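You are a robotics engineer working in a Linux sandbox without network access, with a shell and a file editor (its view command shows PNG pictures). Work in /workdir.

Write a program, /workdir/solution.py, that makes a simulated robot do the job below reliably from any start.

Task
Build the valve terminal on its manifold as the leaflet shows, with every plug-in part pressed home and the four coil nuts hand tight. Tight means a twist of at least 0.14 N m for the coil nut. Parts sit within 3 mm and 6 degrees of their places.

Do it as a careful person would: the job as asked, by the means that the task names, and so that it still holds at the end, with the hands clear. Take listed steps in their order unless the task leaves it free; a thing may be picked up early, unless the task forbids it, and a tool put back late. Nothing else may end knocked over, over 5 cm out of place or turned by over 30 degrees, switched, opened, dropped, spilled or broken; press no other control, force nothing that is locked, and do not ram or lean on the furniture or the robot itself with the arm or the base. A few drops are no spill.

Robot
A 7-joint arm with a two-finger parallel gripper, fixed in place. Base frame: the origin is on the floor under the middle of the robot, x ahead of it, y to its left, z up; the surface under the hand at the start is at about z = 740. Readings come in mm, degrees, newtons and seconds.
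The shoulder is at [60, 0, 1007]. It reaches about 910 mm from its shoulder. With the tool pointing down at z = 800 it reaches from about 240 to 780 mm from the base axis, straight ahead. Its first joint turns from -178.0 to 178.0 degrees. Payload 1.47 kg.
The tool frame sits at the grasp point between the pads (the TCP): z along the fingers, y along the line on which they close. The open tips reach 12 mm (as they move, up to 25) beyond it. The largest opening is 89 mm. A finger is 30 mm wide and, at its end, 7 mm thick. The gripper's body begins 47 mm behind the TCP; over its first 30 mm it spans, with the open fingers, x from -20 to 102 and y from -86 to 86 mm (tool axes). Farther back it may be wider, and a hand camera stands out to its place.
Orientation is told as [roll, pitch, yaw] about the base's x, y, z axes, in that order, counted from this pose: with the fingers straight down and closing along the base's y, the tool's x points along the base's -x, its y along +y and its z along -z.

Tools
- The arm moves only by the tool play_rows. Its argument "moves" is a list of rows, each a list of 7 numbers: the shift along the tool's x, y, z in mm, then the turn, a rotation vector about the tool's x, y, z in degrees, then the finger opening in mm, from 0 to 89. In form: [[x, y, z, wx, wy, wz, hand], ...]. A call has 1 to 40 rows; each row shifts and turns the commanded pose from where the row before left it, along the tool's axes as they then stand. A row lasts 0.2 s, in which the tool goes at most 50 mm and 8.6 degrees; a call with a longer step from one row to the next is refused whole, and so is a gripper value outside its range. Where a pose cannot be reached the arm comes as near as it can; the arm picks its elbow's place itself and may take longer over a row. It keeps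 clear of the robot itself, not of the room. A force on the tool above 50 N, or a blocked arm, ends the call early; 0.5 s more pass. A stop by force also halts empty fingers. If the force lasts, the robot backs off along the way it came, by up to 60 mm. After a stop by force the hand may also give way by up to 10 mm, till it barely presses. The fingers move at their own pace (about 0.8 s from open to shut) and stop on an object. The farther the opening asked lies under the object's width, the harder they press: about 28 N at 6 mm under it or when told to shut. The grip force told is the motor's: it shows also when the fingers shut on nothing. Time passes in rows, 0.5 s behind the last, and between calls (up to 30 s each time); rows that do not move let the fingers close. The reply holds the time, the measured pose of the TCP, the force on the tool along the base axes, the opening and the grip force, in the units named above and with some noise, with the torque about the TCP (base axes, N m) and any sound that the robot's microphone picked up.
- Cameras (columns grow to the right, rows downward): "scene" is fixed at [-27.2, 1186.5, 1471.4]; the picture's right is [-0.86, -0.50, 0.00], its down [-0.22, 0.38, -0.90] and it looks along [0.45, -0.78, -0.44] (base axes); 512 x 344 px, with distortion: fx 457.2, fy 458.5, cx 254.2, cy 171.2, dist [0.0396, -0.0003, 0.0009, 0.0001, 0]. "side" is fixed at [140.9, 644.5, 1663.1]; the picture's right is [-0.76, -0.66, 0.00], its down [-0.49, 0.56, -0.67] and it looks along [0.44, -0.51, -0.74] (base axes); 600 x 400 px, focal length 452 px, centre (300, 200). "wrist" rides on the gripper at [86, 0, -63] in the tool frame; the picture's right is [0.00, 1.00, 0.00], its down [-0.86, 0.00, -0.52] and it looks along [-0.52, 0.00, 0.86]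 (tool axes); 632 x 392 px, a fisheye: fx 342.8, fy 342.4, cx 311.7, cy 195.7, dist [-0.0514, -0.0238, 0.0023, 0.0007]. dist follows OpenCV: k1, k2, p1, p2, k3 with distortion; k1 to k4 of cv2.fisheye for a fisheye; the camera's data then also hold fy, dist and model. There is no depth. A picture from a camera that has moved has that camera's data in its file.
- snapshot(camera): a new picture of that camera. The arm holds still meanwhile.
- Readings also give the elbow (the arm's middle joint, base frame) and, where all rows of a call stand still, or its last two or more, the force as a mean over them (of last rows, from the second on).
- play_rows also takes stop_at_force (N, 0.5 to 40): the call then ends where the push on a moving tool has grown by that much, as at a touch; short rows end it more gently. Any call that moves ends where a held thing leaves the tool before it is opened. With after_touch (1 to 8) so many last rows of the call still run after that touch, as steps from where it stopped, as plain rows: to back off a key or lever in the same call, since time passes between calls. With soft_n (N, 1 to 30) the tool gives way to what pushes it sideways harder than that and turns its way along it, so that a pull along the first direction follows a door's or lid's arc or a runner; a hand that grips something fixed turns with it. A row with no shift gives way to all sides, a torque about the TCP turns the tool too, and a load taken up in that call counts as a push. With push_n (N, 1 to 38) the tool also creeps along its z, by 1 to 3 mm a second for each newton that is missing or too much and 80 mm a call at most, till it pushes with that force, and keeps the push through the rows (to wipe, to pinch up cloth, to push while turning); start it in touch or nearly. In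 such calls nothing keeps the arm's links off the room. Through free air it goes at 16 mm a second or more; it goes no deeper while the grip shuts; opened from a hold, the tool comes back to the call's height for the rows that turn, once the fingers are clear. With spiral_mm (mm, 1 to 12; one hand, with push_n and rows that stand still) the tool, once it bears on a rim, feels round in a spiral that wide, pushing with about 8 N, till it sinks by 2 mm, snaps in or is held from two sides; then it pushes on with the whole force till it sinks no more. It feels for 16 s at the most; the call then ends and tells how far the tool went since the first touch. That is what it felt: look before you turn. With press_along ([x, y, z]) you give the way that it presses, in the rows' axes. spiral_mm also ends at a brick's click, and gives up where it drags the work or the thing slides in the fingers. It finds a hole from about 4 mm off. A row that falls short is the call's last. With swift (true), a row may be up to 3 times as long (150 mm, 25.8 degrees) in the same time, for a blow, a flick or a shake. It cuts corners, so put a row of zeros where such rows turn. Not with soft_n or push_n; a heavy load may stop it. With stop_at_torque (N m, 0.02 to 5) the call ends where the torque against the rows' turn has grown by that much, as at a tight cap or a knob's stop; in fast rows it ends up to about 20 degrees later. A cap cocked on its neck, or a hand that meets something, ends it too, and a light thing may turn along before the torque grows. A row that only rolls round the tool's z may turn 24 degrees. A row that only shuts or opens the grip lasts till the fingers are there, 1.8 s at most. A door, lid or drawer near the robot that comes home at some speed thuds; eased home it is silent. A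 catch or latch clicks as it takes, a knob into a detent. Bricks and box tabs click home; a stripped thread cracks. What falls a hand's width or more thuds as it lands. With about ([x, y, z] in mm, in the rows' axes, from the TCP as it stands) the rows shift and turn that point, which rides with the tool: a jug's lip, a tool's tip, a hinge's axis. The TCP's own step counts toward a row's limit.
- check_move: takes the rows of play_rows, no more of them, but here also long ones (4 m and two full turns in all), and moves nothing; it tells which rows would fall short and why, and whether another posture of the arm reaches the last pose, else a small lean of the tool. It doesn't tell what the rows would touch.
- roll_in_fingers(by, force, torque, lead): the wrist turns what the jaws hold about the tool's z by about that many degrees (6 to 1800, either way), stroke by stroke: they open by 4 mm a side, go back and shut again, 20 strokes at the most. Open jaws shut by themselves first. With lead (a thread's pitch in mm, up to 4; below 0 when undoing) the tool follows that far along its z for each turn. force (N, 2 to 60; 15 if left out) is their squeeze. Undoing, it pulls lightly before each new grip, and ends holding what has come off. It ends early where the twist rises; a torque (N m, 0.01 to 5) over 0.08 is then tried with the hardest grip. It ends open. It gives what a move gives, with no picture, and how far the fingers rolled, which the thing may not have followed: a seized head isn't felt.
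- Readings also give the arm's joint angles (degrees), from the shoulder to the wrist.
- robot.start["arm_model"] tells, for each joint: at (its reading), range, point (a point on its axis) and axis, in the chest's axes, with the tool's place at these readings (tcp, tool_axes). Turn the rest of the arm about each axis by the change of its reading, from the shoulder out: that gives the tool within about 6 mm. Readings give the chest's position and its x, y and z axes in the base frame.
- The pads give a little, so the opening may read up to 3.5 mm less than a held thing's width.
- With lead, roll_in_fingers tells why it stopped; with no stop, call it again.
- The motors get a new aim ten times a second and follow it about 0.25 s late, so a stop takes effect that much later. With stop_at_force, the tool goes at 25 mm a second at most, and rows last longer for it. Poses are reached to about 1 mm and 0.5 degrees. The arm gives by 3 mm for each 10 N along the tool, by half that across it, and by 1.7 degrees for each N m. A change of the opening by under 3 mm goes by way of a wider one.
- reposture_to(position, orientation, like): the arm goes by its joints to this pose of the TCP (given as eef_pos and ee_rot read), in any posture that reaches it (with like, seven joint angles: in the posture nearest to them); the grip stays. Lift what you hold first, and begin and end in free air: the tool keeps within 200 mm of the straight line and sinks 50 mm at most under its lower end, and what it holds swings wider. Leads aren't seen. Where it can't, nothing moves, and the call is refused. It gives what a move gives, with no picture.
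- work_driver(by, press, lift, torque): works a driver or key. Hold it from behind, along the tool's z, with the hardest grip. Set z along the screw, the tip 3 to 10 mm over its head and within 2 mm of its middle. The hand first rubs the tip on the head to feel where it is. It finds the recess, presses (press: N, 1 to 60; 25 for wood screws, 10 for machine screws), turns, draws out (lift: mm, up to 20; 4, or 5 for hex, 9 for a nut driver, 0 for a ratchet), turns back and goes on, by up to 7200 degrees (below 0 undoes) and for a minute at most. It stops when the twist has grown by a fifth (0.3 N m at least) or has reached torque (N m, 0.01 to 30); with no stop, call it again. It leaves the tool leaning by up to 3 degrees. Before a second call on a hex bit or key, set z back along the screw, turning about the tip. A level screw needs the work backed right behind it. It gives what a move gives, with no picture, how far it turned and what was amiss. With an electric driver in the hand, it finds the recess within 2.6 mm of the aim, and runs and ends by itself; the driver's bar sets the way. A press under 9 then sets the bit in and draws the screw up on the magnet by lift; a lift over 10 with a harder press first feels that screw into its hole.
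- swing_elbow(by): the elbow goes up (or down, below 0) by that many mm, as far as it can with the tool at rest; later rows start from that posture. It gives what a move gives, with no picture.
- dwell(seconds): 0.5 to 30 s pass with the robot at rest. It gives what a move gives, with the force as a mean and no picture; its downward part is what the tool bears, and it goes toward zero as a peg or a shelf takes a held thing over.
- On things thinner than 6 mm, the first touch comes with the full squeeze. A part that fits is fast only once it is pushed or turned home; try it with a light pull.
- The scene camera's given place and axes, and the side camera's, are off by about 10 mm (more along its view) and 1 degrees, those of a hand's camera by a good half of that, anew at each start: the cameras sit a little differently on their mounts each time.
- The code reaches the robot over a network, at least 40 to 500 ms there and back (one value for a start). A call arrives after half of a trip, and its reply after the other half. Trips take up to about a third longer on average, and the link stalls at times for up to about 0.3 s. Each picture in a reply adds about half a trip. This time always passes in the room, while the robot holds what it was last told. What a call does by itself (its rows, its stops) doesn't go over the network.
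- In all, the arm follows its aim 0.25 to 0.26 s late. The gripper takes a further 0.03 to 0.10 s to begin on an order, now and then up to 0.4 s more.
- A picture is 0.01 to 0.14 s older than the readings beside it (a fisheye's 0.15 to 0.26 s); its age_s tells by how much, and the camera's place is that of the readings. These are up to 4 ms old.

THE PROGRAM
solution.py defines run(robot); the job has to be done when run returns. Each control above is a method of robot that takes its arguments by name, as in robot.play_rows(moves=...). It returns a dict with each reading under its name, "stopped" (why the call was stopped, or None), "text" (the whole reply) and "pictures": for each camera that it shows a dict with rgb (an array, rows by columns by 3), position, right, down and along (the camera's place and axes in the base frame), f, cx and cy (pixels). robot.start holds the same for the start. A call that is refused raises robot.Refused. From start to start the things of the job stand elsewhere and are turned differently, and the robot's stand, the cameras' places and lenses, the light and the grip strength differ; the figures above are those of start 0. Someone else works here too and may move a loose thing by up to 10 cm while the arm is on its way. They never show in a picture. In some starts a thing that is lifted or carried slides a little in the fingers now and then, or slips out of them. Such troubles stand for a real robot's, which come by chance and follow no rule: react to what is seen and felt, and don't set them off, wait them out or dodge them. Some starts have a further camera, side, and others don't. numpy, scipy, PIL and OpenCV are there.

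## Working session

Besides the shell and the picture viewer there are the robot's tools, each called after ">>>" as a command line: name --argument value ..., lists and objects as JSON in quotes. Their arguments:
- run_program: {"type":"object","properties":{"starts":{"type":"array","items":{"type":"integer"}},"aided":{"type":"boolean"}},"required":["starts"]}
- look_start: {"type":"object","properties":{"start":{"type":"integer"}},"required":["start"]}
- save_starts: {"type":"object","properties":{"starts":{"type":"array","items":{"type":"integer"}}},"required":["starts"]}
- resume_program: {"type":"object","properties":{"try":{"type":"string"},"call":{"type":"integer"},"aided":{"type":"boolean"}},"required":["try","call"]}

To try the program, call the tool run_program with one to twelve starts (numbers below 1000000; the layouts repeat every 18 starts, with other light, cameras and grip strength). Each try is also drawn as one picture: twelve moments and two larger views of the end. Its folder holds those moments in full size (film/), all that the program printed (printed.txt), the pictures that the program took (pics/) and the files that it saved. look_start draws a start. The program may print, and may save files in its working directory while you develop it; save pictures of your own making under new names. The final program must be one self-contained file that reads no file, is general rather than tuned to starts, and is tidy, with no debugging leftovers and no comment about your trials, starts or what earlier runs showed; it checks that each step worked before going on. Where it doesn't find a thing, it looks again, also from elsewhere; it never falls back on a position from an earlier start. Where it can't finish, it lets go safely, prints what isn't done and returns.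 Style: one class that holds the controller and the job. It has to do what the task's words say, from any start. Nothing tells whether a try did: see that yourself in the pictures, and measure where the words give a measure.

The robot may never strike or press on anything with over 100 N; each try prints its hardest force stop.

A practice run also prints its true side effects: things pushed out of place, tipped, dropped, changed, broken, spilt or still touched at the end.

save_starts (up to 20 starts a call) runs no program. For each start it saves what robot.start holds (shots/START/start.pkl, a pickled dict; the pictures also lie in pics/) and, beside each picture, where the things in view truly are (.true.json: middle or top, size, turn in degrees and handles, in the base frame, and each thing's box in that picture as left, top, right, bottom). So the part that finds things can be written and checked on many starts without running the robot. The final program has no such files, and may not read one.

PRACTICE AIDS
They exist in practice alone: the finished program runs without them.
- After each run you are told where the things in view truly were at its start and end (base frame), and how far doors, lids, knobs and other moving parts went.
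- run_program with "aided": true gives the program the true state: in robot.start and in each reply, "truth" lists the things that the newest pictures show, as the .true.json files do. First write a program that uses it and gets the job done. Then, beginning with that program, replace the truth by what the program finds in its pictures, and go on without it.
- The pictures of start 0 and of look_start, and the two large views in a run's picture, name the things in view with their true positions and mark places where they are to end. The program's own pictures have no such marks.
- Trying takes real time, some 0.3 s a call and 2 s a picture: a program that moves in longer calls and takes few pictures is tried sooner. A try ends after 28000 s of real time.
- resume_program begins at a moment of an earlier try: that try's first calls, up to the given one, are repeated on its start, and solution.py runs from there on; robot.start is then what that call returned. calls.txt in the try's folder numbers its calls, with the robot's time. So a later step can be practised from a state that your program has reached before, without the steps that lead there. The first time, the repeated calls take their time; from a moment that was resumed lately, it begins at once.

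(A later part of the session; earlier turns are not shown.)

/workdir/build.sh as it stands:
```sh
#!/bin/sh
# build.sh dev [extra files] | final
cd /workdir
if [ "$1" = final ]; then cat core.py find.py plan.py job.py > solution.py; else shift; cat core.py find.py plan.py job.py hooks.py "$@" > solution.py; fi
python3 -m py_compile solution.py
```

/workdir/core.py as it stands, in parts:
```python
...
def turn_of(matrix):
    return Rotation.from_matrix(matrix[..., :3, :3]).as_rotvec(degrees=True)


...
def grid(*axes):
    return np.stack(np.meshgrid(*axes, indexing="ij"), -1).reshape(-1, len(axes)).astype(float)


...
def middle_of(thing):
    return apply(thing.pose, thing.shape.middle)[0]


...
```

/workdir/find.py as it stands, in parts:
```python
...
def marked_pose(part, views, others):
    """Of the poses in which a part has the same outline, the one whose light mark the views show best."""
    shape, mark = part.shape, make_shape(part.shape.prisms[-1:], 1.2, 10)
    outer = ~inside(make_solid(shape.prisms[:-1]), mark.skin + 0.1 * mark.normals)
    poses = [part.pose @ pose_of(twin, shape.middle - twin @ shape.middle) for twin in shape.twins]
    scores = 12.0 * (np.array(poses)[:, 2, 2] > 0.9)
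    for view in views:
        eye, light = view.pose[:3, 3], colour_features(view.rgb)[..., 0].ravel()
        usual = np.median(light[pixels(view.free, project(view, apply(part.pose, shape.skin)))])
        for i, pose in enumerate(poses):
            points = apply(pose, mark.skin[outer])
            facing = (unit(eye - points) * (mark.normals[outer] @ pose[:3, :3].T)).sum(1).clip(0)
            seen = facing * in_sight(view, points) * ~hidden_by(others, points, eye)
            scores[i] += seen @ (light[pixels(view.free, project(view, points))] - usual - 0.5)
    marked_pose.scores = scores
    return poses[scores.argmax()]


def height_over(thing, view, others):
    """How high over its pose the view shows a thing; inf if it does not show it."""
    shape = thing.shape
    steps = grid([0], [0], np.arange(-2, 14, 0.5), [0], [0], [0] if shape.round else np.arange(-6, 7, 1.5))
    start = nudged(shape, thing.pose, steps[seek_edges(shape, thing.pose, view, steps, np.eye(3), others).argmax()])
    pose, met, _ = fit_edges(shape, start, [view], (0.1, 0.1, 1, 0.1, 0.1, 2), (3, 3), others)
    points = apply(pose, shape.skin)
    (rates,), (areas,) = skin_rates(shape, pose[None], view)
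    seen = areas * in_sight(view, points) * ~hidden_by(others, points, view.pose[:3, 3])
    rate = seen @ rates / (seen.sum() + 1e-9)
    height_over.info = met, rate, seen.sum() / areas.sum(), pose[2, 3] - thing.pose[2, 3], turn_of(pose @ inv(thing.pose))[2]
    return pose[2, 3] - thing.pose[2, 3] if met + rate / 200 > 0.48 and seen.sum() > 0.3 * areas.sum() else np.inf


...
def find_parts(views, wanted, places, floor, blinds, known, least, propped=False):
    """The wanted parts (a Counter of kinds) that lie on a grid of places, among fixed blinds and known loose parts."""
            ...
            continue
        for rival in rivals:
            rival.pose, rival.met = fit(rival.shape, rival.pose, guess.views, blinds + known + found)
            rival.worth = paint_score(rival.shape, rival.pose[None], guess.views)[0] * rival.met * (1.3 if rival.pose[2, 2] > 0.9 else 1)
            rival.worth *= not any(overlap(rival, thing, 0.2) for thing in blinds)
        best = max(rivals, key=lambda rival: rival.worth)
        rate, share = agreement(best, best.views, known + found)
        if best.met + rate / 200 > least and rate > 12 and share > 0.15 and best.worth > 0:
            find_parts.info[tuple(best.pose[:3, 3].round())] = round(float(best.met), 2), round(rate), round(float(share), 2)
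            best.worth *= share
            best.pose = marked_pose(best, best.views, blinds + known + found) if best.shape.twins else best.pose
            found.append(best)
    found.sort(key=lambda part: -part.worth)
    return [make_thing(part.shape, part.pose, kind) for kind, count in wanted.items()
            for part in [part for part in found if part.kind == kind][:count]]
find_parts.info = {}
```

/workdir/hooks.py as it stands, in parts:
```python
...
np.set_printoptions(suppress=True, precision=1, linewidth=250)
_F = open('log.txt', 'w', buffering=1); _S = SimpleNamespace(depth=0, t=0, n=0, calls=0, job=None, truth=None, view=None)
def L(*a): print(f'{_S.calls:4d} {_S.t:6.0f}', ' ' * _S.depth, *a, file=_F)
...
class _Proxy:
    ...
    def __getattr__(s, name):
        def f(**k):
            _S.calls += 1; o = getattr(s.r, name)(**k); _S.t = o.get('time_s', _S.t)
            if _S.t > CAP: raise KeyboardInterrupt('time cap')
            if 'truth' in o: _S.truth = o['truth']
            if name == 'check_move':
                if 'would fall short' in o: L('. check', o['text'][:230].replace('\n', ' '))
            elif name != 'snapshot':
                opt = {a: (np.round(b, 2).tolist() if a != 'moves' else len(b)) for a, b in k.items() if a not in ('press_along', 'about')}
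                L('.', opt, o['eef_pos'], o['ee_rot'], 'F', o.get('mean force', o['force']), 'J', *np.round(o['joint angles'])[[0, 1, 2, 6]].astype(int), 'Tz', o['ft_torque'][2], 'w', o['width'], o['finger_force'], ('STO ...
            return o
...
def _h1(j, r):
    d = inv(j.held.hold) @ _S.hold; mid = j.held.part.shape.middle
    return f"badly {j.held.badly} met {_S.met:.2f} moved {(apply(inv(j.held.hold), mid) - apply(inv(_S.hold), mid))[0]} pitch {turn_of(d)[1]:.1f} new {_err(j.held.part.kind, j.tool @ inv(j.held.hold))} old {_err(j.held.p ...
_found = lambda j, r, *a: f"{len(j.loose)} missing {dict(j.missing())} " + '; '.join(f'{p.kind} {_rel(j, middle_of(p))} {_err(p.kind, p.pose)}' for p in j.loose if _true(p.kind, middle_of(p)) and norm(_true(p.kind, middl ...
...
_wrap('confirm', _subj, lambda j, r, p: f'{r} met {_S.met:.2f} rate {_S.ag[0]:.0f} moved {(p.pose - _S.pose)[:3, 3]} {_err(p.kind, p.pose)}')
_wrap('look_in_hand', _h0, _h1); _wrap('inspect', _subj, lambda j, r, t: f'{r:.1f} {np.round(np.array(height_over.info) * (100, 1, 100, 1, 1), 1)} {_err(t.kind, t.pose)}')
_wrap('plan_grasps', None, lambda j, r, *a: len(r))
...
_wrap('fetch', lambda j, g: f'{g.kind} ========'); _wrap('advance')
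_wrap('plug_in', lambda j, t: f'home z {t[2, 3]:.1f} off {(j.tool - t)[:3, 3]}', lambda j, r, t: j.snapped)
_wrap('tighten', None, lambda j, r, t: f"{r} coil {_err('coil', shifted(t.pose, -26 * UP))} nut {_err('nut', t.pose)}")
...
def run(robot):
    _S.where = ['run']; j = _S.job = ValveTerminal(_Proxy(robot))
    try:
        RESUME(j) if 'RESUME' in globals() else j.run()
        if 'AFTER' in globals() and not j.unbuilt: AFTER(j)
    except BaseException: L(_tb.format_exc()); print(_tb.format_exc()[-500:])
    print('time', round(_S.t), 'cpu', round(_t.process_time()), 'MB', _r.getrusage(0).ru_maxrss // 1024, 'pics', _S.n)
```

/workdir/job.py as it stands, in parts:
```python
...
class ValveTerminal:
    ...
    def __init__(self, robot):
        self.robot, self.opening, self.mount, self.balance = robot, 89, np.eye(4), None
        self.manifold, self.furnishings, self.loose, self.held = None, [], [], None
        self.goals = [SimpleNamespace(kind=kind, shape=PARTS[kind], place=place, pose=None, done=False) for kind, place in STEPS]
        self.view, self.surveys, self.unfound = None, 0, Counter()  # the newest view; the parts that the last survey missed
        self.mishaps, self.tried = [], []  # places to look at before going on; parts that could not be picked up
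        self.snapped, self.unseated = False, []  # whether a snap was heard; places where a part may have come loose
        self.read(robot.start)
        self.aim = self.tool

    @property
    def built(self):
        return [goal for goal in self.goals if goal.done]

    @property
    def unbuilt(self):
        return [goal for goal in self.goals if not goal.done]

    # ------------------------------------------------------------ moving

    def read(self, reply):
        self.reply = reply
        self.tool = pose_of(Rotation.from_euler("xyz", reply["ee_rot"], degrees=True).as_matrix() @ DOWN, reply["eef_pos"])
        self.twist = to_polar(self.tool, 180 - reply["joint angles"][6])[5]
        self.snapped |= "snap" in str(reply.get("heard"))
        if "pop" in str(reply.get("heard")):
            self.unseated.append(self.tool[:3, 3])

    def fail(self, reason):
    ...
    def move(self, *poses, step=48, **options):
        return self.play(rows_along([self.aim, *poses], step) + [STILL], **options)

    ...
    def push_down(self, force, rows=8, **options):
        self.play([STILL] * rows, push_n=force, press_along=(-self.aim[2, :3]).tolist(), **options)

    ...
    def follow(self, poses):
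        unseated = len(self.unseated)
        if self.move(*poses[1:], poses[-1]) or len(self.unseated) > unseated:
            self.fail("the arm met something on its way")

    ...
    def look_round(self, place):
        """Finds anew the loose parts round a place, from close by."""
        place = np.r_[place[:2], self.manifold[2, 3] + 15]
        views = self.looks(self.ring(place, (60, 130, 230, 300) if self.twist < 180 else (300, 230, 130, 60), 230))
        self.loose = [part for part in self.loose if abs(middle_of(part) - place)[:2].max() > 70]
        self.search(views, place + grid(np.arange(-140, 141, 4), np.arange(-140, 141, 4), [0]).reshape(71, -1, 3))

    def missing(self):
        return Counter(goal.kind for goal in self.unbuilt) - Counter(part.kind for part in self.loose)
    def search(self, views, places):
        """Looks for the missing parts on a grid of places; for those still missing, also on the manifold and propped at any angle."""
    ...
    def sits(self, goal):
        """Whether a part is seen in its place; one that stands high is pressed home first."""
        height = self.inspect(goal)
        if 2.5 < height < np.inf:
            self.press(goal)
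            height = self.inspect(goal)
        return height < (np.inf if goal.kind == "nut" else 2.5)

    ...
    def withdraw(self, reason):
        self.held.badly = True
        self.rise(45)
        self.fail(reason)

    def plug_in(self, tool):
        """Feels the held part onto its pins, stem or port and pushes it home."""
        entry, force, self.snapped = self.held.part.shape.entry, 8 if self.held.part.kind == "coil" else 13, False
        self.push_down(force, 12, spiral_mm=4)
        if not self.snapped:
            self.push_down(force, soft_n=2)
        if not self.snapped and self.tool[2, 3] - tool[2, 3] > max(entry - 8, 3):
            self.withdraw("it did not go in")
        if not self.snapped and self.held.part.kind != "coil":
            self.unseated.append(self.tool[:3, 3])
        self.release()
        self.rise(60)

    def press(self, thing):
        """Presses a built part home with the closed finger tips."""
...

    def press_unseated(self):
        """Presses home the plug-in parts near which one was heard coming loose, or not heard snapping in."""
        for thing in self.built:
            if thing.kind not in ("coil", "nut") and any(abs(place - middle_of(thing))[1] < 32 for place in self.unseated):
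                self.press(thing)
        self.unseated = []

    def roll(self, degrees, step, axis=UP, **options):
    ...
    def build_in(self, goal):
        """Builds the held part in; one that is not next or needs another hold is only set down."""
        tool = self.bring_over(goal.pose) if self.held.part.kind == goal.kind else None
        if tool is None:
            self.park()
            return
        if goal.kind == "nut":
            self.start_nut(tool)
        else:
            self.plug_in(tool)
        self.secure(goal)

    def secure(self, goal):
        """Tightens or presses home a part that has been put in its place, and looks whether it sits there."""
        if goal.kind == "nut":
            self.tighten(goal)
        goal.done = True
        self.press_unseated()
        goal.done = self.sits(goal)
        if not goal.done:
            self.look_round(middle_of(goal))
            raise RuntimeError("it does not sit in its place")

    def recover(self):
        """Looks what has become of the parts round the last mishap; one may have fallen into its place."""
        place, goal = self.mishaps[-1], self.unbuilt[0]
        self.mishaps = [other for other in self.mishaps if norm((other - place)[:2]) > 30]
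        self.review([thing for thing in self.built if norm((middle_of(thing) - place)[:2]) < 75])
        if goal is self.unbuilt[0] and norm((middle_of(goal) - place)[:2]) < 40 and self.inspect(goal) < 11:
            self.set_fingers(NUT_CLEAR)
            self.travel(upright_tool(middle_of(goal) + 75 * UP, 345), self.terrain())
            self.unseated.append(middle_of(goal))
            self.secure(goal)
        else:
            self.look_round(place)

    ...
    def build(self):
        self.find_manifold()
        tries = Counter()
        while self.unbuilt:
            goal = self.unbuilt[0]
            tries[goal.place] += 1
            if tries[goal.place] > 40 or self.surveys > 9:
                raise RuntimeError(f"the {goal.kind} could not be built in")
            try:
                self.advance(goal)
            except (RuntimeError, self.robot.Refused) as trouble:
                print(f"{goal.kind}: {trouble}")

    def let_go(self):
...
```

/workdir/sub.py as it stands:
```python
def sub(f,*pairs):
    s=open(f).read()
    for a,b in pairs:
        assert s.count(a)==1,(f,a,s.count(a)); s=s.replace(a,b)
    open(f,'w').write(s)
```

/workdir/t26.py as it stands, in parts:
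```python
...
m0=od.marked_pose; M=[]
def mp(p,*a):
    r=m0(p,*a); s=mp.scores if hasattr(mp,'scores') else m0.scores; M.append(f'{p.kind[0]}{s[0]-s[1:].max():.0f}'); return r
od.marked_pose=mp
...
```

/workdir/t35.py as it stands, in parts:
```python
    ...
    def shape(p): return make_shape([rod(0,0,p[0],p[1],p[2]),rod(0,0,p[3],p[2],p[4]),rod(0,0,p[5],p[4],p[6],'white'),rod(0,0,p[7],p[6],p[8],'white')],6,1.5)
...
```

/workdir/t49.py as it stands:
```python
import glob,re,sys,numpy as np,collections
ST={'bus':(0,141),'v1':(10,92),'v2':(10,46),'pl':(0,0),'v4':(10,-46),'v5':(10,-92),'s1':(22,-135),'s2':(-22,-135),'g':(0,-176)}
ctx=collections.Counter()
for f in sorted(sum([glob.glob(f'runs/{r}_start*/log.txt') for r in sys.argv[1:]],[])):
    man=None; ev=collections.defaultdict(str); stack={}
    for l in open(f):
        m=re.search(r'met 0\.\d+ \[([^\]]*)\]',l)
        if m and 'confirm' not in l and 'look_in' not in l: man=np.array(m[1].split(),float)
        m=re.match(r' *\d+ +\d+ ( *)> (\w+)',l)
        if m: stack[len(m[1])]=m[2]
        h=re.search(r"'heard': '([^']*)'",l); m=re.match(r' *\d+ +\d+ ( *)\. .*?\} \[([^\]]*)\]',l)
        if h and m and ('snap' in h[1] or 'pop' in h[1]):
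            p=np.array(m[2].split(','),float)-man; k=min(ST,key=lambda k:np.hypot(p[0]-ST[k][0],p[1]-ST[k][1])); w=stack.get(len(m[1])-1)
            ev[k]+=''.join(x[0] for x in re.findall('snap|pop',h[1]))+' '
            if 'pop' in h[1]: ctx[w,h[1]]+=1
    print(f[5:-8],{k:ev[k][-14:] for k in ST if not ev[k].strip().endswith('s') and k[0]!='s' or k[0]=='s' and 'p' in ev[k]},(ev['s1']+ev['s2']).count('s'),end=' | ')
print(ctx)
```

```bash
cd /workdir && for f in core find plan job; do cp $f.py ${f}_v6.py; done && python3 - <<'EOF'
from sub import sub
sub('job.py',
('''        self.snapped, self.unseated = False, []  # whether a snap was heard; places where a part may have come loose
''','''        self.snaps = 0  # how many parts were heard snapping in, less those heard coming loose
'''),
('''    @property
    def unbuilt(self):
''','''    @property
    def plugged(self):
        return [goal for goal in self.built if goal.kind not in ("coil", "nut")]

    @property
    def unbuilt(self):
'''),
('''        self.snapped |= "snap" in str(reply.get("heard"))
        if "pop" in str(reply.get("heard")):
            self.unseated.append(self.tool[:3, 3])
''','''        self.snaps += ("snap" in str(reply.get("heard"))) - ("pop" in str(reply.get("heard")))
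'''),
('''        unseated = len(self.unseated)
        if self.move(*poses[1:], poses[-1]) or len(self.unseated) > unseated:
''','''        snaps = self.snaps
        if self.move(*poses[1:], poses[-1]) or self.snaps < snaps:
'''),
('''        entry, force, self.snapped = self.held.part.shape.entry, 8 if self.held.part.kind == "coil" else 13, False
        self.push_down(force, 12, spiral_mm=4)
        if not self.snapped:
            self.push_down(force, soft_n=2)
        if not self.snapped and self.tool[2, 3] - tool[2, 3] > max(entry - 8, 3):
            self.withdraw("it did not go in")
        if not self.snapped and self.held.part.kind != "coil":
            self.unseated.append(self.tool[:3, 3])
''','''        entry, force, snaps = self.held.part.shape.entry, 8 if self.held.part.kind == "coil" else 13, self.snaps
        self.push_down(force, 12, spiral_mm=4)
        if self.snaps <= snaps:
            self.push_down(force, soft_n=2)
        if self.snaps <= snaps and self.tool[2, 3] - tool[2, 3] > max(entry - 8, 3):
            self.withdraw("it did not go in")
'''),
('''    def press_unseated(self):
        """Presses home the plug-in parts near which one was heard coming loose, or not heard snapping in."""
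        for thing in self.built:
            if thing.kind not in ("coil", "nut") and any(abs(place - middle_of(thing))[1] < 32 for place in self.unseated):
                self.press(thing)
        self.unseated = []
''','''    def press_home(self, goal):
        """Presses the plug-in parts, from the goal outward, till all are heard to be home; always the valve under a new nut."""
        for nearness, thing in enumerate(sorted(self.plugged, key=lambda thing: norm(np.subtract(thing.place, goal.place)[:2]))):
            if self.snaps < len(self.plugged) or (goal.kind == "nut" and nearness == 0):
                self.press(thing)
'''),
('''        seated = False
        self.unseated.append(middle_of(nut))
''','''        seated = False
'''),
('''        self.press_unseated()
        goal.done = self.sits(goal)
''','''        self.press_home(goal)
        goal.done = self.sits(goal)
        self.snaps = len(self.plugged)
'''),
('''            self.unseated.append(middle_of(goal))
            self.secure(goal)
''','''            self.secure(goal)
'''),
('''        self.loose = [part for part in self.loose if abs(middle_of(part) - place)[:2].max() > 70]
        self.search(views, place + grid(np.arange(-140, 141, 4), np.arange(-140, 141, 4), [0]).reshape(71, -1, 3))
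''','''        self.loose = [part for part in self.loose if abs(middle_of(part) - place)[:2].max() > 70]
        if views:
            self.search(views, place + grid(np.arange(-140, 141, 4), np.arange(-140, 141, 4), [0]).reshape(71, -1, 3))
'''),
('''            except (RuntimeError, self.robot.Refused) as trouble:
                print(f"{goal.kind}: {trouble}")
''','''            except (RuntimeError, ValueError, self.robot.Refused) as trouble:
                print(f"{goal.kind}: {trouble}")
'''),
('''        except (RuntimeError, self.robot.Refused) as trouble:
            print(f"Stopped, as''','''        except Exception as trouble:
            print(f"Stopped, as'''))
sub('find.py',
("    marked_pose.scores = scores\n",""),
("    height_over.info = met, rate, seen.sum() / areas.sum(), pose[2, 3] - thing.pose[2, 3], turn_of(pose @ inv(thing.pose))[2]\n",""),
("            find_parts.info[tuple(best.pose[:3, 3].round())] = round(float(best.met), 2), round(rate), round(float(share), 2)\n",""),
("find_parts.info = {}\n",""))
sub('hooks.py',
(" {np.round(np.array(height_over.info) * (100, 1, 100, 1, 1), 1)}"," met {_S.met:.2f}"),
("lambda j, r, t: j.snapped)","lambda j, r, t: j.snaps)"),
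("    print('time', round(_S.t),","    print('snaps', _S.snaps, 'time', round(_S.t),"),
("            if 'truth' in o: _S.truth = o['truth']\n","            if 'truth' in o: _S.truth = o['truth']\n            _S.snaps += ('snap' in str(o.get('heard'))) - ('pop' in str(o.get('heard')))\n"),
("_S = SimpleNamespace(depth=0,","_S = SimpleNamespace(snaps=0, depth=0,"))
sub('t26.py',("    r=m0(p,*a); s=mp.scores if hasattr(mp,'scores') else m0.scores; M.append(f'{p.kind[0]}{s[0]-s[1:].max():.0f}'); return r","    M.append('x0'); return m0(p,*a)"))
EOF
grep -n "unseated\|snapped\|\.info\|\.scores" job.py find.py plan.py core.py hooks.py; ./build.sh final; python3 -m pyflakes solution.py 2>&1 | head; awk '{ if (length>140) n++ } END {print NR, n}' solution.py; cat t49.py >/dev/null; grep -h -B3 -A12 "> plug_in" runs/022_start1009/log.txt | grep -E "plug_in|spiral|soft_n" | sed -E 's/ J [-0-9 ]*//; s/  +/ /g' | sed -n 19,34p | cut -c1-250
```

```text
python3.13: No module named pyflakes
1651 12
 255 390 > plug_in home z 834.5 off [-0.9 -0.5 36. ]
 256 399 . {'moves': 12, 'push_n': 8, 'spiral_mm': 4} [548.6, 225.5, 833.8] [0.1, -0.3, 179.4] F [-0.59, 0.25, 5.02]Tz 0.0 w 24.0 27.4 STOP stopped in row 12: it sank and bears again, or is held from two sides; the commanded pose {'the tool went sinc
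 257 402 . {'moves': 8, 'push_n': 8, 'soft_n': 2} [549.0, 225.8, 833.7] [0.1, -0.1, 179.5] F [-1.69, -1.08, 6.41]Tz -0.01 w 24.0 28.0 
 259 405 < plug_in False cpu 0.0
 281 435 > plug_in home z 834.7 off [-0.1 -0. 35.5]
 282 446 . {'moves': 12, 'push_n': 8, 'spiral_mm': 4} [549.8, 179.1, 834.6] [-0.3, -0.4, 179.7] F [-0.85, -0.13, 5.45]Tz 0.03 w 24.0 27.8 STOP stopped in row 12: it sank and bears again, or is held from two sides; the commanded pose {'the tool went s
 283 448 . {'moves': 8, 'push_n': 8, 'soft_n': 2} [550.0, 179.3, 834.5] [-0.2, -0.2, 179.7] F [-1.78, -0.79, 6.72]Tz -0.04 w 24.0 27.7 
 285 451 < plug_in False cpu 0.0
 306 479 > plug_in home z 835.6 off [-0.3 -0.2 35.8]
 307 488 . {'moves': 12, 'push_n': 8, 'spiral_mm': 4} [547.3, 86.4, 835.7] [-1.0, 0.4, 179.5] F [-1.1, 0.17, 5.0]Tz -0.02 w 24.0 27.9 STOP stopped in row 12: it sank and bears again, or is held from two sides; the commanded pose {'the tool went since
 308 490 . {'moves': 8, 'push_n': 8, 'soft_n': 2} [548.4, 87.3, 835.5] [-0.4, 0.0, 179.5] F [-1.35, 0.1, 7.02]Tz -0.03 w 24.0 27.5 {'heard': 'snap'}
 310 493 < plug_in True cpu 0.0
 338 538 > plug_in home z 835.7 off [ 0.4 0.1 35.7]
 339 548 . {'moves': 12, 'push_n': 8, 'spiral_mm': 4} [549.7, 41.6, 835.7] [-0.2, -0.3, -179.5] F [-0.8, 0.41, 5.3]Tz 0.02 w 24.4 27.6 STOP stopped in row 12: it sank and bears again, or is held from two sides; the commanded pose {'the tool went sinc
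 340 550 . {'moves': 8, 'push_n': 8, 'soft_n': 2} [550.1, 41.3, 835.6] [-0.2, -0.2, -179.5] F [-2.26, 0.58, 6.69]Tz 0.02 w 24.4 28.3 
 342 553 < plug_in False cpu 0.0
```

```bash
cd /workdir && ./build.sh dev && rm -rf runs/01[0-4]_* runs/020_* runs/021_* 2>/dev/null; ls runs | wc -l
```

```text
79
```

>>> run_program --starts '[2000,2001,2002,2003,2004,2005,2006,2007,2012,2014,2015,2016]' --aided true

```text
start 2000: the program ran to its end; ended at 1799 s after 855 calls; force stops 0; side effects: none; picture: runs/023_start2000/film.png
truly, at the start (base frame, mm): solenoid coil middle [334.0, -148.0, 753.0], turned 160.0 degrees; solenoid coil middle [409.0, -195.0, 753.0], turned 125.0 degrees; solenoid coil middle [512.0, -283.0, 757.0], turned 138.0 degrees; solenoid coil middle [783.0, -313.0, 753.0], turned -25.0 degrees; air valve middle [375.0, 182.0, 768.0], turned 132.0 degrees; coil nut middle [492.0, -341.0, 750.0], turned 174.0 degrees; air valve middle [655.0, 188.0, 768.0], turned -30.0 degrees; coil nut middle [612.0, -162.0, 746.0], turned 77.0 degrees; air valve middle [800.0, 414.0, 768.0], turned 114.0 degrees; coil nut middle [672.0, 27.0, 746.0], turned 56.0 degrees; air valve middle [476.0, 431.0, 772.0], turned 98.0 degrees; coil nut middle [420.0, -398.0, 746.0], turned -82.0 degrees; blanking plate middle [420.0, 80.0, 750.0], turned 167.0 degrees; bus module middle [785.0, 280.0, 766.0], turned 63.0 degrees; silencer middle [386.0, -350.0, 764.0], turned -6.0 degrees; silencer middle [445.0, 17.0, 764.0], turned -142.0 degrees
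truly, at the end (base frame, mm): solenoid coil middle [555.0, -12.0, 809.0], turned -89.0 degrees; solenoid coil middle [553.0, 126.0, 809.0], turned -90.0 degrees; solenoid coil middle [555.0, 79.0, 809.0], turned -91.0 degrees; solenoid coil middle [553.0, -59.0, 809.0], turned -91.0 degrees; air valve middle [534.0, 126.0, 802.0], turned -89.0 degrees; coil nut middle [549.0, -58.0, 828.0], turned 119.0 degrees; air valve middle [535.0, 80.0, 803.0], turned -90.0 degrees; coil nut middle [551.0, 80.0, 829.0], turned 25.0 degrees; air valve middle [535.0, -12.0, 803.0], turned -91.0 degrees; coil nut middle [549.0, 126.0, 828.0], turned 165.0 degrees; air valve middle [534.0, -58.0, 802.0], turned -91.0 degrees; coil nut middle [551.0, -12.0, 829.0], turned -17.0 degrees; blanking plate middle [534.0, 34.0, 784.0], turned -90.0 degrees; bus module middle [534.0, 175.0, 800.0], turned -90.0 degrees; silencer middle [556.0, -101.0, 786.0], turned -179.0 degrees; silencer middle [512.0, -101.0, 786.0], turned 92.0 degrees
snaps 7 time 1799 cpu 47 MB 287 pics 91

start 2001: the program ran to its end; ended at 1401 s after 759 calls; force stops 0; side effects: none; picture: runs/023_start2001/film.png
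truly, at the start (base frame, mm): solenoid coil middle [674.0, -206.0, 753.0], turned 95.0 degrees; solenoid coil middle [604.0, -567.0, 753.0], turned 178.0 degrees; solenoid coil middle [417.0, -439.0, 753.0], turned -127.0 degrees; solenoid coil middle [328.0, -173.0, 753.0], turned 101.0 degrees; air valve middle [680.0, -98.0, 768.0], turned -30.0 degrees; coil nut middle [378.0, -37.0, 746.0], turned -35.0 degrees; air valve middle [727.0, 209.0, 768.0], turned -2.0 degrees; coil nut middle [742.0, -457.0, 746.0], turned 152.0 degrees; air valve middle [752.0, 397.0, 768.0], turned -135.0 degrees; coil nut middle [416.0, -554.0, 746.0], turned 28.0 degrees; air valve middle [482.0, 143.0, 774.0], turned -26.0 degrees; coil nut middle [722.0, -304.0, 746.0], turned -61.0 degrees; blanking plate middle [434.0, 353.0, 754.0], turned -158.0 degrees; bus module middle [646.0, 150.0, 766.0], turned -129.0 degrees; silencer middle [478.0, -317.0, 768.0], turned -152.0 degrees; silencer middle [495.0, -481.0, 768.0], turned -85.0 degrees
truly, at the end (base frame, mm): solenoid coil middle [674.0, -206.0, 753.0], turned 95.0 degrees; solenoid coil middle [604.0, -567.0, 753.0], turned 178.0 degrees; solenoid coil middle [417.0, -439.0, 753.0], turned -127.0 degrees; solenoid coil middle [328.0, -173.0, 753.0], turned 101.0 degrees; air valve middle [680.0, -98.0, 768.0], turned -30.0 degrees; coil nut middle [378.0, -37.0, 746.0], turned -35.0 degrees; air valve middle [727.0, 209.0, 768.0], turned -2.0 degrees; coil nut middle [742.0, -457.0, 746.0], turned 152.0 degrees; air valve middle [752.0, 397.0, 768.0], turned -135.0 degrees; coil nut middle [416.0, -554.0, 746.0], turned 28.0 degrees; air valve middle [482.0, 143.0, 774.0], turned -26.0 degrees; coil nut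 middle [722.0, -304.0, 746.0], turned -61.0 degrees; blanking plate middle [434.0, 353.0, 754.0], turned -158.0 degrees; bus module middle [374.0, -263.0, 766.0], turned 150.0 degrees; silencer middle [478.0, -317.0, 768.0], turned -152.0 degrees; silencer middle [495.0, -481.0, 768.0], turned -85.0 degrees
bus module: it did not go in
bus module: it did not go in
bus module: it did not go in
bus module: it did not go in
bus module: it did not go in
bus module: it did not go in
bus module: it did not go in
bus module: it slipped out of the fingers
bus module: it slipped out of the fingers
Stopped, as the bus module could not be built in. Not done: bus module, blanking plate, blue valve, green valve, yellow valve, red valve, coil, coil, coil, coil, nut, nut, nut, nut, silencer, silencer, gauge.
snaps 0 time 1401 cpu 98 MB 342 pics 184

start 2002: the program ran to its end; ended at 1840 s after 1009 calls; force stops 0; side effects: none; picture: runs/023_start2002/film.png
truly, at the start (base frame, mm): solenoid coil middle [466.0, -289.0, 756.0], turned -9.0 degrees; solenoid coil middle [616.0, -502.0, 757.0], turned 91.0 degrees; solenoid coil middle [685.0, -279.0, 753.0], turned -49.0 degrees; solenoid coil middle [524.0, -495.0, 757.0], turned 80.0 degrees; air valve middle [676.0, -219.0, 768.0], turned 115.0 degrees; coil nut middle [450.0, -747.0, 746.0], turned 48.0 degrees; air valve middle [581.0, 174.0, 772.0], turned -5.0 degrees; coil nut middle [629.0, -380.0, 746.0], turned 1.0 degrees; air valve middle [548.0, 305.0, 768.0], turned -56.0 degrees; coil nut middle [480.0, -343.0, 752.0], turned 112.0 degrees; air valve middle [578.0, 46.0, 772.0], turned 77.0 degrees; coil nut middle [578.0, -636.0, 750.0], turned -63.0 degrees; blanking plate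 middle [781.0, 51.0, 750.0], turned 140.0 degrees; bus module middle [652.0, -76.0, 766.0], turned 63.0 degrees; silencer middle [631.0, -450.0, 768.0], turned 140.0 degrees; silencer middle [374.0, -429.0, 764.0], turned 142.0 degrees
truly, at the end (base frame, mm): solenoid coil middle [554.0, -262.0, 809.0], turned -90.0 degrees; solenoid coil middle [553.0, -308.0, 809.0], turned -89.0 degrees; solenoid coil middle [554.0, -171.0, 809.0], turned -90.0 degrees; solenoid coil middle [553.0, -125.0, 809.0], turned -90.0 degrees; air valve middle [534.0, -124.0, 802.0], turned -90.0 degrees; coil nut middle [549.0, -308.0, 828.0], turned 14.0 degrees; air valve middle [534.0, -170.0, 802.0], turned -91.0 degrees; coil nut middle [549.0, -124.0, 828.0], turned 92.0 degrees; air valve middle [534.0, -262.0, 802.0], turned -89.0 degrees; coil nut middle [549.0, -170.0, 828.0], turned -135.0 degrees; air valve middle [534.0, -308.0, 802.0], turned -89.0 degrees; coil nut middle [549.0, -262.0, 828.0], turned 96.0 degrees; blanking plate middle [534.0, -216.0, 784.0], turned -90.0 degrees; bus module middle [534.0, -75.0, 800.0], turned -90.0 degrees; silencer middle [512.0, -351.0, 786.0], turned -130.0 degrees; silencer middle [556.0, -351.0, 786.0], turned 95.0 degrees
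bus module: it slipped out of the fingers
bus module: it did not go in
blanking plate: it slipped out of the fingers
coil: it slipped out of the fingers
snaps 9 time 1840 cpu 63 MB 284 pics 128

start 2003: the program ran to its end; ended at 1521 s after 766 calls; force stops 0; side effects: none; picture: runs/023_start2003/film.png
truly, at the start (base frame, mm): solenoid coil middle [612.0, 164.0, 753.0], turned 87.0 degrees; solenoid coil middle [348.0, -234.0, 753.0], turned 130.0 degrees; solenoid coil middle [508.0, -332.0, 757.0], turned -1.0 degrees; solenoid coil middle [818.0, -187.0, 753.0], turned 160.0 degrees; air valve middle [681.0, 136.0, 768.0], turned 47.0 degrees; coil nut middle [408.0, -303.0, 746.0], turned 108.0 degrees; air valve middle [536.0, 369.0, 772.0], turned 10.0 degrees; coil nut middle [626.0, 39.0, 746.0], turned 154.0 degrees; air valve middle [783.0, 375.0, 768.0], turned -117.0 degrees; coil nut middle [555.0, -421.0, 746.0], turned -41.0 degrees; air valve middle [370.0, 294.0, 768.0], turned -20.0 degrees; coil nut middle [511.0, -127.0, 750.0], turned 36.0 degrees; blanking plate middle [645.0, 446.0, 754.0], turned -76.0 degrees; bus module middle [425.0, 390.0, 766.0], turned 144.0 degrees; silencer middle [707.0, -39.0, 764.0], turned -84.0 degrees; silencer middle [681.0, 13.0, 764.0], turned -137.0 degrees
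truly, at the end (base frame, mm): solenoid coil middle [553.0, 38.0, 809.0], turned -91.0 degrees; solenoid coil middle [553.0, 175.0, 809.0], turned -90.0 degrees; solenoid coil middle [554.0, 130.0, 809.0], turned -91.0 degrees; solenoid coil middle [554.0, -8.0, 809.0], turned -89.0 degrees; air valve middle [534.0, 176.0, 802.0], turned -91.0 degrees; coil nut middle [549.0, 38.0, 828.0], turned 135.0 degrees; air valve middle [534.0, 130.0, 802.0], turned -91.0 degrees; coil nut middle [549.0, 176.0, 828.0], turned 116.0 degrees; air valve middle [534.0, 38.0, 802.0], turned -91.0 degrees; coil nut middle [549.0, 130.0, 828.0], turned -136.0 degrees; air valve middle [534.0, -8.0, 802.0], turned -89.0 degrees; coil nut middle [549.0, -8.0, 828.0], turned -63.0 degrees; blanking plate middle [534.0, 84.0, 784.0], turned -90.0 degrees; bus module middle [534.0, 225.0, 800.0], turned -90.0 degrees; silencer middle [512.0, -51.0, 786.0], turned 176.0 degrees; silencer middle [556.0, -51.0, 786.0], turned 172.0 degrees
snaps 9 time 1520 cpu 55 MB 285 pics 91

start 2004: the program ran to its end; ended at 1682 s after 861 calls; force stops 0; side effects: none; picture: runs/023_start2004/film.png
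truly, at the start (base frame, mm): solenoid coil middle [625.0, -134.0, 753.0], turned -176.0 degrees; solenoid coil middle [410.0, -178.0, 753.0], turned 42.0 degrees; solenoid coil middle [617.0, -300.0, 757.0], turned 73.0 degrees; solenoid coil middle [783.0, -279.0, 753.0], turned 154.0 degrees; air valve middle [412.0, 144.0, 768.0], turned 153.0 degrees; coil nut middle [319.0, -324.0, 746.0], turned 32.0 degrees; air valve middle [653.0, 44.0, 768.0], turned -138.0 degrees; coil nut middle [694.0, -124.0, 746.0], turned -3.0 degrees; air valve middle [773.0, 407.0, 768.0], turned -98.0 degrees; coil nut middle [373.0, -373.0, 746.0], turned 2.0 degrees; air valve middle [652.0, 134.0, 768.0], turned 25.0 degrees; coil nut middle [508.0, -217.0, 750.0], turned -31.0 degrees; blanking plate middle [385.0, -19.0, 750.0], turned 63.0 degrees; bus module middle [780.0, 331.0, 766.0], turned -135.0 degrees; silencer middle [667.0, -215.0, 768.0], turned 180.0 degrees; silencer middle [391.0, -112.0, 764.0], turned -12.0 degrees
truly, at the end (base frame, mm): solenoid coil middle [553.0, 126.0, 809.0], turned -91.0 degrees; solenoid coil middle [554.0, 80.0, 809.0], turned -91.0 degrees; solenoid coil middle [554.0, -12.0, 809.0], turned -90.0 degrees; solenoid coil middle [553.0, -58.0, 809.0], turned -91.0 degrees; air valve middle [534.0, 126.0, 802.0], turned -90.0 degrees; coil nut middle [549.0, -12.0, 828.0], turned 72.0 degrees; air valve middle [534.0, 80.0, 802.0], turned -91.0 degrees; coil nut middle [549.0, 126.0, 828.0], turned -94.0 degrees; air valve middle [534.0, -12.0, 802.0], turned -90.0 degrees; coil nut middle [549.0, 80.0, 828.0], turned -126.0 degrees; air valve middle [534.0, -58.0, 802.0], turned -91.0 degrees; coil nut middle [549.0,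 -58.0, 828.0], turned -163.0 degrees; blanking plate middle [534.0, 34.0, 784.0], turned -90.0 degrees; bus module middle [534.0, 175.0, 800.0], turned -90.0 degrees; silencer middle [556.0, -101.0, 786.0], turned -132.0 degrees; silencer middle [512.0, -101.0, 786.0], turned 145.0 degrees
bus module: it slipped out of the fingers
green valve: it touched something too soon
snaps 9 time 1682 cpu 53 MB 284 pics 113

start 2005: the program ran to its end; ended at 1259 s after 747 calls; force stops 0; side effects: none; picture: runs/023_start2005/film.png
truly, at the start (base frame, mm): solenoid coil middle [729.0, -196.0, 753.0], turned -166.0 degrees; solenoid coil middle [413.0, -314.0, 753.0], turned -150.0 degrees; solenoid coil middle [498.0, -226.0, 757.0], turned -130.0 degrees; solenoid coil middle [663.0, -126.0, 753.0], turned 45.0 degrees; air valve middle [631.0, 139.0, 768.0], turned -43.0 degrees; coil nut middle [677.0, 10.0, 746.0], turned 59.0 degrees; air valve middle [663.0, 466.0, 772.0], turned 120.0 degrees; coil nut middle [568.0, -237.0, 750.0], turned 121.0 degrees; air valve middle [611.0, 586.0, 768.0], turned 57.0 degrees; coil nut middle [326.0, -230.0, 746.0], turned -3.0 degrees; air valve middle [633.0, 220.0, 768.0], turned -13.0 degrees; coil nut middle [492.0, -365.0, 750.0], turned 170.0 degrees; blanking plate middle [332.0, 188.0, 750.0], turned 88.0 degrees; bus module middle [532.0, 548.0, 766.0], turned -13.0 degrees; silencer middle [821.0, -250.0, 764.0], turned 6.0 degrees; silencer middle [568.0, -167.0, 768.0], turned 179.0 degrees
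truly, at the end (base frame, mm): solenoid coil middle [554.0, -9.0, 809.0], turned -91.0 degrees; solenoid coil middle [554.0, 175.0, 809.0], turned -92.0 degrees; solenoid coil middle [553.0, 129.0, 809.0], turned -90.0 degrees; solenoid coil middle [553.0, 38.0, 809.0], turned -90.0 degrees; air valve middle [534.0, 176.0, 802.0], turned -91.0 degrees; coil nut middle [549.0, 175.0, 828.0], turned 155.0 degrees; air valve middle [534.0, 130.0, 802.0], turned -91.0 degrees; coil nut middle [549.0, 130.0, 828.0], turned 26.0 degrees; air valve middle [534.0, 38.0, 802.0], turned -90.0 degrees; coil nut middle [549.0, 38.0, 828.0], turned 37.0 degrees; air valve middle [534.0, -8.0, 802.0], turned -91.0 degrees; coil nut middle [549.0, -9.0, 828.0], turned -82.0 degrees; blanking plate middle [534.0, 84.0, 784.0], turned -90.0 degrees; bus module middle [534.0, 225.0, 800.0], turned -90.0 degrees; silencer middle [512.0, -51.0, 786.0], turned 60.0 degrees; silencer middle [556.0, -51.0, 786.0], turned -55.0 degrees
snaps 9 time 1259 cpu 45 MB 287 pics 82

start 2006: the program ran to its end; ended at 1623 s after 917 calls; force stops 0; side effects: none; picture: runs/023_start2006/film.png
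truly, at the start (base frame, mm): solenoid coil middle [439.0, 18.0, 753.0], turned 110.0 degrees; solenoid coil middle [551.0, -447.0, 753.0], turned -161.0 degrees; solenoid coil middle [473.0, -132.0, 756.0], turned 179.0 degrees; solenoid coil middle [671.0, -48.0, 753.0], turned -32.0 degrees; air valve middle [578.0, 384.0, 772.0], turned 58.0 degrees; coil nut middle [385.0, -37.0, 746.0], turned -64.0 degrees; air valve middle [609.0, 597.0, 768.0], turned -55.0 degrees; coil nut middle [389.0, -365.0, 746.0], turned -141.0 degrees; air valve middle [709.0, 73.0, 768.0], turned -69.0 degrees; coil nut middle [693.0, -412.0, 746.0], turned -81.0 degrees; air valve middle [591.0, 469.0, 772.0], turned 33.0 degrees; coil nut middle [621.0, -98.0, 746.0], turned -87.0 degrees; blanking plate middle [619.0, 261.0, 750.0], turned -69.0 degrees; bus module middle [382.0, 384.0, 766.0], turned -93.0 degrees; silencer middle [836.0, -166.0, 764.0], turned -86.0 degrees; silencer middle [672.0, 7.0, 764.0], turned 28.0 degrees
truly, at the end (base frame, mm): solenoid coil middle [553.0, 37.0, 809.0], turned -91.0 degrees; solenoid coil middle [554.0, 175.0, 809.0], turned -91.0 degrees; solenoid coil middle [553.0, -9.0, 809.0], turned -90.0 degrees; solenoid coil middle [554.0, 129.0, 809.0], turned -91.0 degrees; air valve middle [534.0, 176.0, 802.0], turned -91.0 degrees; coil nut middle [549.0, 129.0, 828.0], turned -50.0 degrees; air valve middle [534.0, 130.0, 802.0], turned -91.0 degrees; coil nut middle [549.0, -8.0, 828.0], turned -87.0 degrees; air valve middle [534.0, 38.0, 802.0], turned -91.0 degrees; coil nut middle [549.0, 38.0, 828.0], turned 129.0 degrees; air valve middle [534.0, -8.0, 802.0], turned -91.0 degrees; coil nut middle [549.0, 176.0,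 828.0], turned -61.0 degrees; blanking plate middle [534.0, 84.0, 784.0], turned -90.0 degrees; bus module middle [534.0, 225.0, 800.0], turned -90.0 degrees; silencer middle [512.0, -51.0, 786.0], turned -47.0 degrees; silencer middle [556.0, -51.0, 786.0], turned -51.0 degrees
green valve: it slipped out of the fingers
coil: it slipped out of the fingers
nut: it slipped out of the fingers
nut: it slipped out of the fingers
nut: it is upside down
nut: it is not where it was
snaps 9 time 1623 cpu 62 MB 284 pics 113

start 2007: the program ran to its end; ended at 1492 s after 858 calls; force stops 0; side effects: none; picture: runs/023_start2007/film.png
truly, at the start (base frame, mm): solenoid coil middle [645.0, -18.0, 753.0], turned -167.0 degrees; solenoid coil middle [788.0, -406.0, 753.0], turned -96.0 degrees; solenoid coil middle [585.0, -490.0, 753.0], turned -157.0 degrees; solenoid coil middle [393.0, -198.0, 753.0], turned -17.0 degrees; air valve middle [406.0, 395.0, 768.0], turned -78.0 degrees; coil nut middle [761.0, -267.0, 746.0], turned -131.0 degrees; air valve middle [816.0, 339.0, 768.0], turned -176.0 degrees; coil nut middle [701.0, -117.0, 746.0], turned -70.0 degrees; air valve middle [774.0, 474.0, 768.0], turned 159.0 degrees; coil nut middle [444.0, -285.0, 746.0], turned -178.0 degrees; air valve middle [420.0, 242.0, 768.0], turned 137.0 degrees; coil nut middle [586.0, -361.0, 750.0], turned -11.0 degrees; blanking plate middle [621.0, 194.0, 750.0], turned 161.0 degrees; bus module middle [460.0, 566.0, 766.0], turned -172.0 degrees; silencer middle [653.0, 33.0, 764.0], turned 100.0 degrees; silencer middle [425.0, -5.0, 764.0], turned 19.0 degrees
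truly, at the end (base frame, mm): solenoid coil middle [553.0, 129.0, 809.0], turned -91.0 degrees; solenoid coil middle [553.0, -8.0, 809.0], turned -90.0 degrees; solenoid coil middle [554.0, 38.0, 809.0], turned -91.0 degrees; solenoid coil middle [553.0, 175.0, 809.0], turned -91.0 degrees; air valve middle [534.0, 176.0, 802.0], turned -91.0 degrees; coil nut middle [549.0, -8.0, 828.0], turned -147.0 degrees; air valve middle [534.0, 130.0, 802.0], turned -91.0 degrees; coil nut middle [549.0, 176.0, 828.0], turned 21.0 degrees; air valve middle [534.0, 38.0, 802.0], turned -91.0 degrees; coil nut middle [549.0, 130.0, 828.0], turned -17.0 degrees; air valve middle [534.0, -8.0, 802.0], turned -90.0 degrees; coil nut middle [549.0, 37.0, 828.0], turned 4.0 degrees; blanking plate middle [534.0, 84.0, 784.0], turned -90.0 degrees; bus module middle [534.0, 225.0, 800.0], turned -90.0 degrees; silencer middle [556.0, -51.0, 786.0], turned -51.0 degrees; silencer middle [512.0, -51.0, 786.0], turned 67.0 degrees
green valve: the fingers did not close on it
green valve: the arm does not get there
coil: the fingers did not close on it
snaps 9 time 1492 cpu 52 MB 284 pics 103

start 2012: the program ran to its end; ended at 1318 s after 801 calls; force stops 0; side effects: none; picture: runs/023_start2012/film.png
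truly, at the start (base frame, mm): solenoid coil middle [772.0, -279.0, 753.0], turned 121.0 degrees; solenoid coil middle [722.0, 7.0, 753.0], turned 16.0 degrees; solenoid coil middle [606.0, -237.0, 757.0], turned -35.0 degrees; solenoid coil middle [556.0, -353.0, 757.0], turned -78.0 degrees; air valve middle [665.0, 151.0, 768.0], turned 103.0 degrees; coil nut middle [674.0, -49.0, 746.0], turned -174.0 degrees; air valve middle [388.0, 385.0, 768.0], turned 26.0 degrees; coil nut middle [389.0, -311.0, 746.0], turned -5.0 degrees; air valve middle [735.0, 200.0, 768.0], turned 164.0 degrees; coil nut middle [649.0, -336.0, 750.0], turned 159.0 degrees; air valve middle [454.0, 462.0, 768.0], turned -65.0 degrees; coil nut middle [843.0, -220.0, 746.0], turned -130.0 degrees; blanking plate middle [703.0, 467.0, 754.0], turned -37.0 degrees; bus module middle [559.0, 329.0, 770.0], turned -173.0 degrees; silencer middle [513.0, -416.0, 764.0], turned 128.0 degrees; silencer middle [663.0, 33.0, 764.0], turned -46.0 degrees
truly, at the end (base frame, mm): solenoid coil middle [603.0, -8.0, 809.0], turned -90.0 degrees; solenoid coil middle [604.0, 129.0, 809.0], turned -91.0 degrees; solenoid coil middle [604.0, 38.0, 809.0], turned -91.0 degrees; solenoid coil middle [604.0, 175.0, 809.0], turned -90.0 degrees; air valve middle [584.0, 176.0, 802.0], turned -91.0 degrees; coil nut middle [599.0, 130.0, 828.0], turned 157.0 degrees; air valve middle [584.0, 130.0, 802.0], turned -91.0 degrees; coil nut middle [599.0, 176.0, 828.0], turned -126.0 degrees; air valve middle [584.0, 38.0, 802.0], turned -90.0 degrees; coil nut middle [599.0, 38.0, 828.0], turned 118.0 degrees; air valve middle [584.0, -8.0, 802.0], turned -90.0 degrees; coil nut middle [823.0, -259.0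, 751.0], turned -37.0 degrees; blanking plate middle [584.0, 84.0, 784.0], turned -90.0 degrees; bus module middle [584.0, 225.0, 800.0], turned -90.0 degrees; silencer middle [513.0, -416.0, 764.0], turned 128.0 degrees; silencer middle [663.0, 33.0, 764.0], turned -46.0 degrees
coil: it slipped out of the fingers
nut: the fingers did not close on it
nut: it slipped out of the fingers
Stopped, as <lambda>() got an unexpected keyword argument 'mistaken'. Not done: nut, silencer, silencer, gauge.
snaps 6 time 1318 cpu 85 MB 393 pics 134

start 2014: the program ran to its end; ended at 1383 s after 739 calls; force stops 0; side effects: none; picture: runs/023_start2014/film.png
truly, at the start (base frame, mm): solenoid coil middle [780.0, -179.0, 753.0], turned 105.0 degrees; solenoid coil middle [609.0, -457.0, 753.0], turned -65.0 degrees; solenoid coil middle [378.0, 34.0, 753.0], turned 70.0 degrees; solenoid coil middle [629.0, -51.0, 753.0], turned 138.0 degrees; air valve middle [291.0, 292.0, 768.0], turned 57.0 degrees; coil nut middle [454.0, 4.0, 746.0], turned -146.0 degrees; air valve middle [543.0, 594.0, 768.0], turned -37.0 degrees; coil nut middle [496.0, -201.0, 750.0], turned 66.0 degrees; air valve middle [626.0, 223.0, 768.0], turned -138.0 degrees; coil nut middle [409.0, -356.0, 746.0], turned 44.0 degrees; air valve middle [509.0, 462.0, 772.0], turned 179.0 degrees; coil nut middle [550.0, -332.0, 750.0], turned -38.0 degrees; blanking plate middle [639.0, 117.0, 750.0], turned 169.0 degrees; bus module middle [621.0, 470.0, 770.0], turned 20.0 degrees; silencer middle [695.0, 168.0, 764.0], turned -137.0 degrees; silencer middle [716.0, -28.0, 764.0], turned -23.0 degrees
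truly, at the end (base frame, mm): solenoid coil middle [554.0, -8.0, 809.0], turned -91.0 degrees; solenoid coil middle [553.0, 38.0, 809.0], turned -91.0 degrees; solenoid coil middle [553.0, 129.0, 809.0], turned -92.0 degrees; solenoid coil middle [554.0, 175.0, 809.0], turned -90.0 degrees; air valve middle [534.0, 176.0, 802.0], turned -91.0 degrees; coil nut middle [549.0, -8.0, 828.0], turned -27.0 degrees; air valve middle [534.0, 130.0, 802.0], turned -91.0 degrees; coil nut middle [549.0, 38.0, 828.0], turned 37.0 degrees; air valve middle [534.0, 38.0, 802.0], turned -90.0 degrees; coil nut middle [549.0, 129.0, 828.0], turned -61.0 degrees; air valve middle [534.0, -8.0, 802.0], turned -91.0 degrees; coil nut middle [549.0, 175.0, 828.0], turned -150.0 degrees; blanking plate middle [534.0, 84.0, 784.0], turned -90.0 degrees; bus module middle [534.0, 225.0, 800.0], turned -90.0 degrees; silencer middle [556.0, -51.0, 786.0], turned -85.0 degrees; silencer middle [512.0, -51.0, 786.0], turned -124.0 degrees
red valve: it slipped out of the fingers
snaps 9 time 1383 cpu 45 MB 284 pics 86

start 2015: the program ran to its end; ended at 1338 s after 800 calls; force stops 0; side effects: none; picture: runs/023_start2015/film.png
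truly, at the start (base frame, mm): solenoid coil middle [611.0, -213.0, 757.0], turned -158.0 degrees; solenoid coil middle [708.0, 20.0, 753.0], turned 35.0 degrees; solenoid coil middle [821.0, -313.0, 753.0], turned 165.0 degrees; solenoid coil middle [515.0, -361.0, 757.0], turned -113.0 degrees; air valve middle [554.0, 386.0, 772.0], turned -61.0 degrees; coil nut middle [367.0, -124.0, 746.0], turned 59.0 degrees; air valve middle [356.0, 492.0, 768.0], turned 142.0 degrees; coil nut middle [655.0, 20.0, 746.0], turned -21.0 degrees; air valve middle [605.0, 559.0, 768.0], turned 175.0 degrees; coil nut middle [423.0, -276.0, 746.0], turned 58.0 degrees; air valve middle [619.0, 207.0, 768.0], turned -16.0 degrees; coil nut middle [515.0, -256.0, 750.0], turned 167.0 degrees; blanking plate middle [645.0, 102.0, 750.0], turned -86.0 degrees; bus module middle [800.0, 358.0, 766.0], turned -148.0 degrees; silencer middle [484.0, 37.0, 770.0], turned 129.0 degrees; silencer middle [795.0, -227.0, 764.0], turned 61.0 degrees
truly, at the end (base frame, mm): solenoid coil middle [553.0, 37.0, 809.0], turned -91.0 degrees; solenoid coil middle [553.0, 129.0, 809.0], turned -91.0 degrees; solenoid coil middle [553.0, -8.0, 809.0], turned -91.0 degrees; solenoid coil middle [553.0, 176.0, 809.0], turned -90.0 degrees; air valve middle [534.0, 176.0, 802.0], turned -90.0 degrees; coil nut middle [549.0, -8.0, 828.0], turned 88.0 degrees; air valve middle [534.0, 130.0, 802.0], turned -91.0 degrees; coil nut middle [549.0, 176.0, 828.0], turned -83.0 degrees; air valve middle [534.0, 38.0, 802.0], turned -91.0 degrees; coil nut middle [549.0, 37.0, 828.0], turned -68.0 degrees; air valve middle [534.0, -8.0, 802.0], turned -90.0 degrees; coil nut middle [549.0, 130.0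, 828.0], turned 56.0 degrees; blanking plate middle [534.0, 84.0, 784.0], turned -90.0 degrees; bus module middle [534.0, 225.0, 800.0], turned -90.0 degrees; silencer middle [556.0, -51.0, 786.0], turned -176.0 degrees; silencer middle [512.0, -51.0, 786.0], turned 106.0 degrees
snaps 9 time 1338 cpu 47 MB 284 pics 92

start 2016: the program ran to its end; ended at 1477 s after 889 calls; force stops 0; side effects: none; picture: runs/023_start2016/film.png
truly, at the start (base frame, mm): solenoid coil middle [681.0, -116.0, 753.0], turned 56.0 degrees; solenoid coil middle [690.0, -33.0, 753.0], turned -153.0 degrees; solenoid coil middle [832.0, -390.0, 753.0], turned 35.0 degrees; solenoid coil middle [835.0, -301.0, 753.0], turned -18.0 degrees; air valve middle [700.0, 132.0, 768.0], turned 35.0 degrees; coil nut middle [751.0, -84.0, 746.0], turned 15.0 degrees; air valve middle [670.0, 287.0, 772.0], turned 161.0 degrees; coil nut middle [683.0, 61.0, 746.0], turned 144.0 degrees; air valve middle [364.0, 317.0, 768.0], turned 44.0 degrees; coil nut middle [627.0, -278.0, 750.0], turned -140.0 degrees; air valve middle [689.0, 527.0, 768.0], turned 50.0 degrees; coil nut middle [448.0, -45.0, 746.0], turned 13.0 degrees; blanking plate middle [478.0, 27.0, 750.0], turned 90.0 degrees; bus module middle [658.0, 210.0, 769.0], turned 117.0 degrees; silencer middle [533.0, -101.0, 770.0], turned -104.0 degrees; silencer middle [469.0, -265.0, 764.0], turned 42.0 degrees
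truly, at the end (base frame, mm): solenoid coil middle [604.0, 79.0, 809.0], turned -91.0 degrees; solenoid coil middle [604.0, 125.0, 809.0], turned -91.0 degrees; solenoid coil middle [603.0, -59.0, 809.0], turned -91.0 degrees; solenoid coil middle [603.0, -13.0, 809.0], turned -92.0 degrees; air valve middle [584.0, 126.0, 802.0], turned -91.0 degrees; coil nut middle [599.0, -58.0, 828.0], turned -84.0 degrees; air valve middle [584.0, 80.0, 802.0], turned -91.0 degrees; coil nut middle [599.0, -13.0, 828.0], turned 74.0 degrees; air valve middle [584.0, -12.0, 802.0], turned -91.0 degrees; coil nut middle [599.0, 79.0, 828.0], turned 105.0 degrees; air valve middle [584.0, -58.0, 802.0], turned -91.0 degrees; coil nut middle [599.0, 126.0, 828.0], turned 52.0 degrees; blanking plate middle [584.0, 34.0, 784.0], turned -89.0 degrees; bus module middle [584.0, 175.0, 800.0], turned -90.0 degrees; silencer middle [562.0, -101.0, 786.0], turned -50.0 degrees; silencer middle [606.0, -101.0, 786.0], turned 134.0 degrees
red valve: it slipped out of the fingers
gauge: it slipped out of the fingers
snaps 9 time 1477 cpu 54 MB 287 pics 106
```

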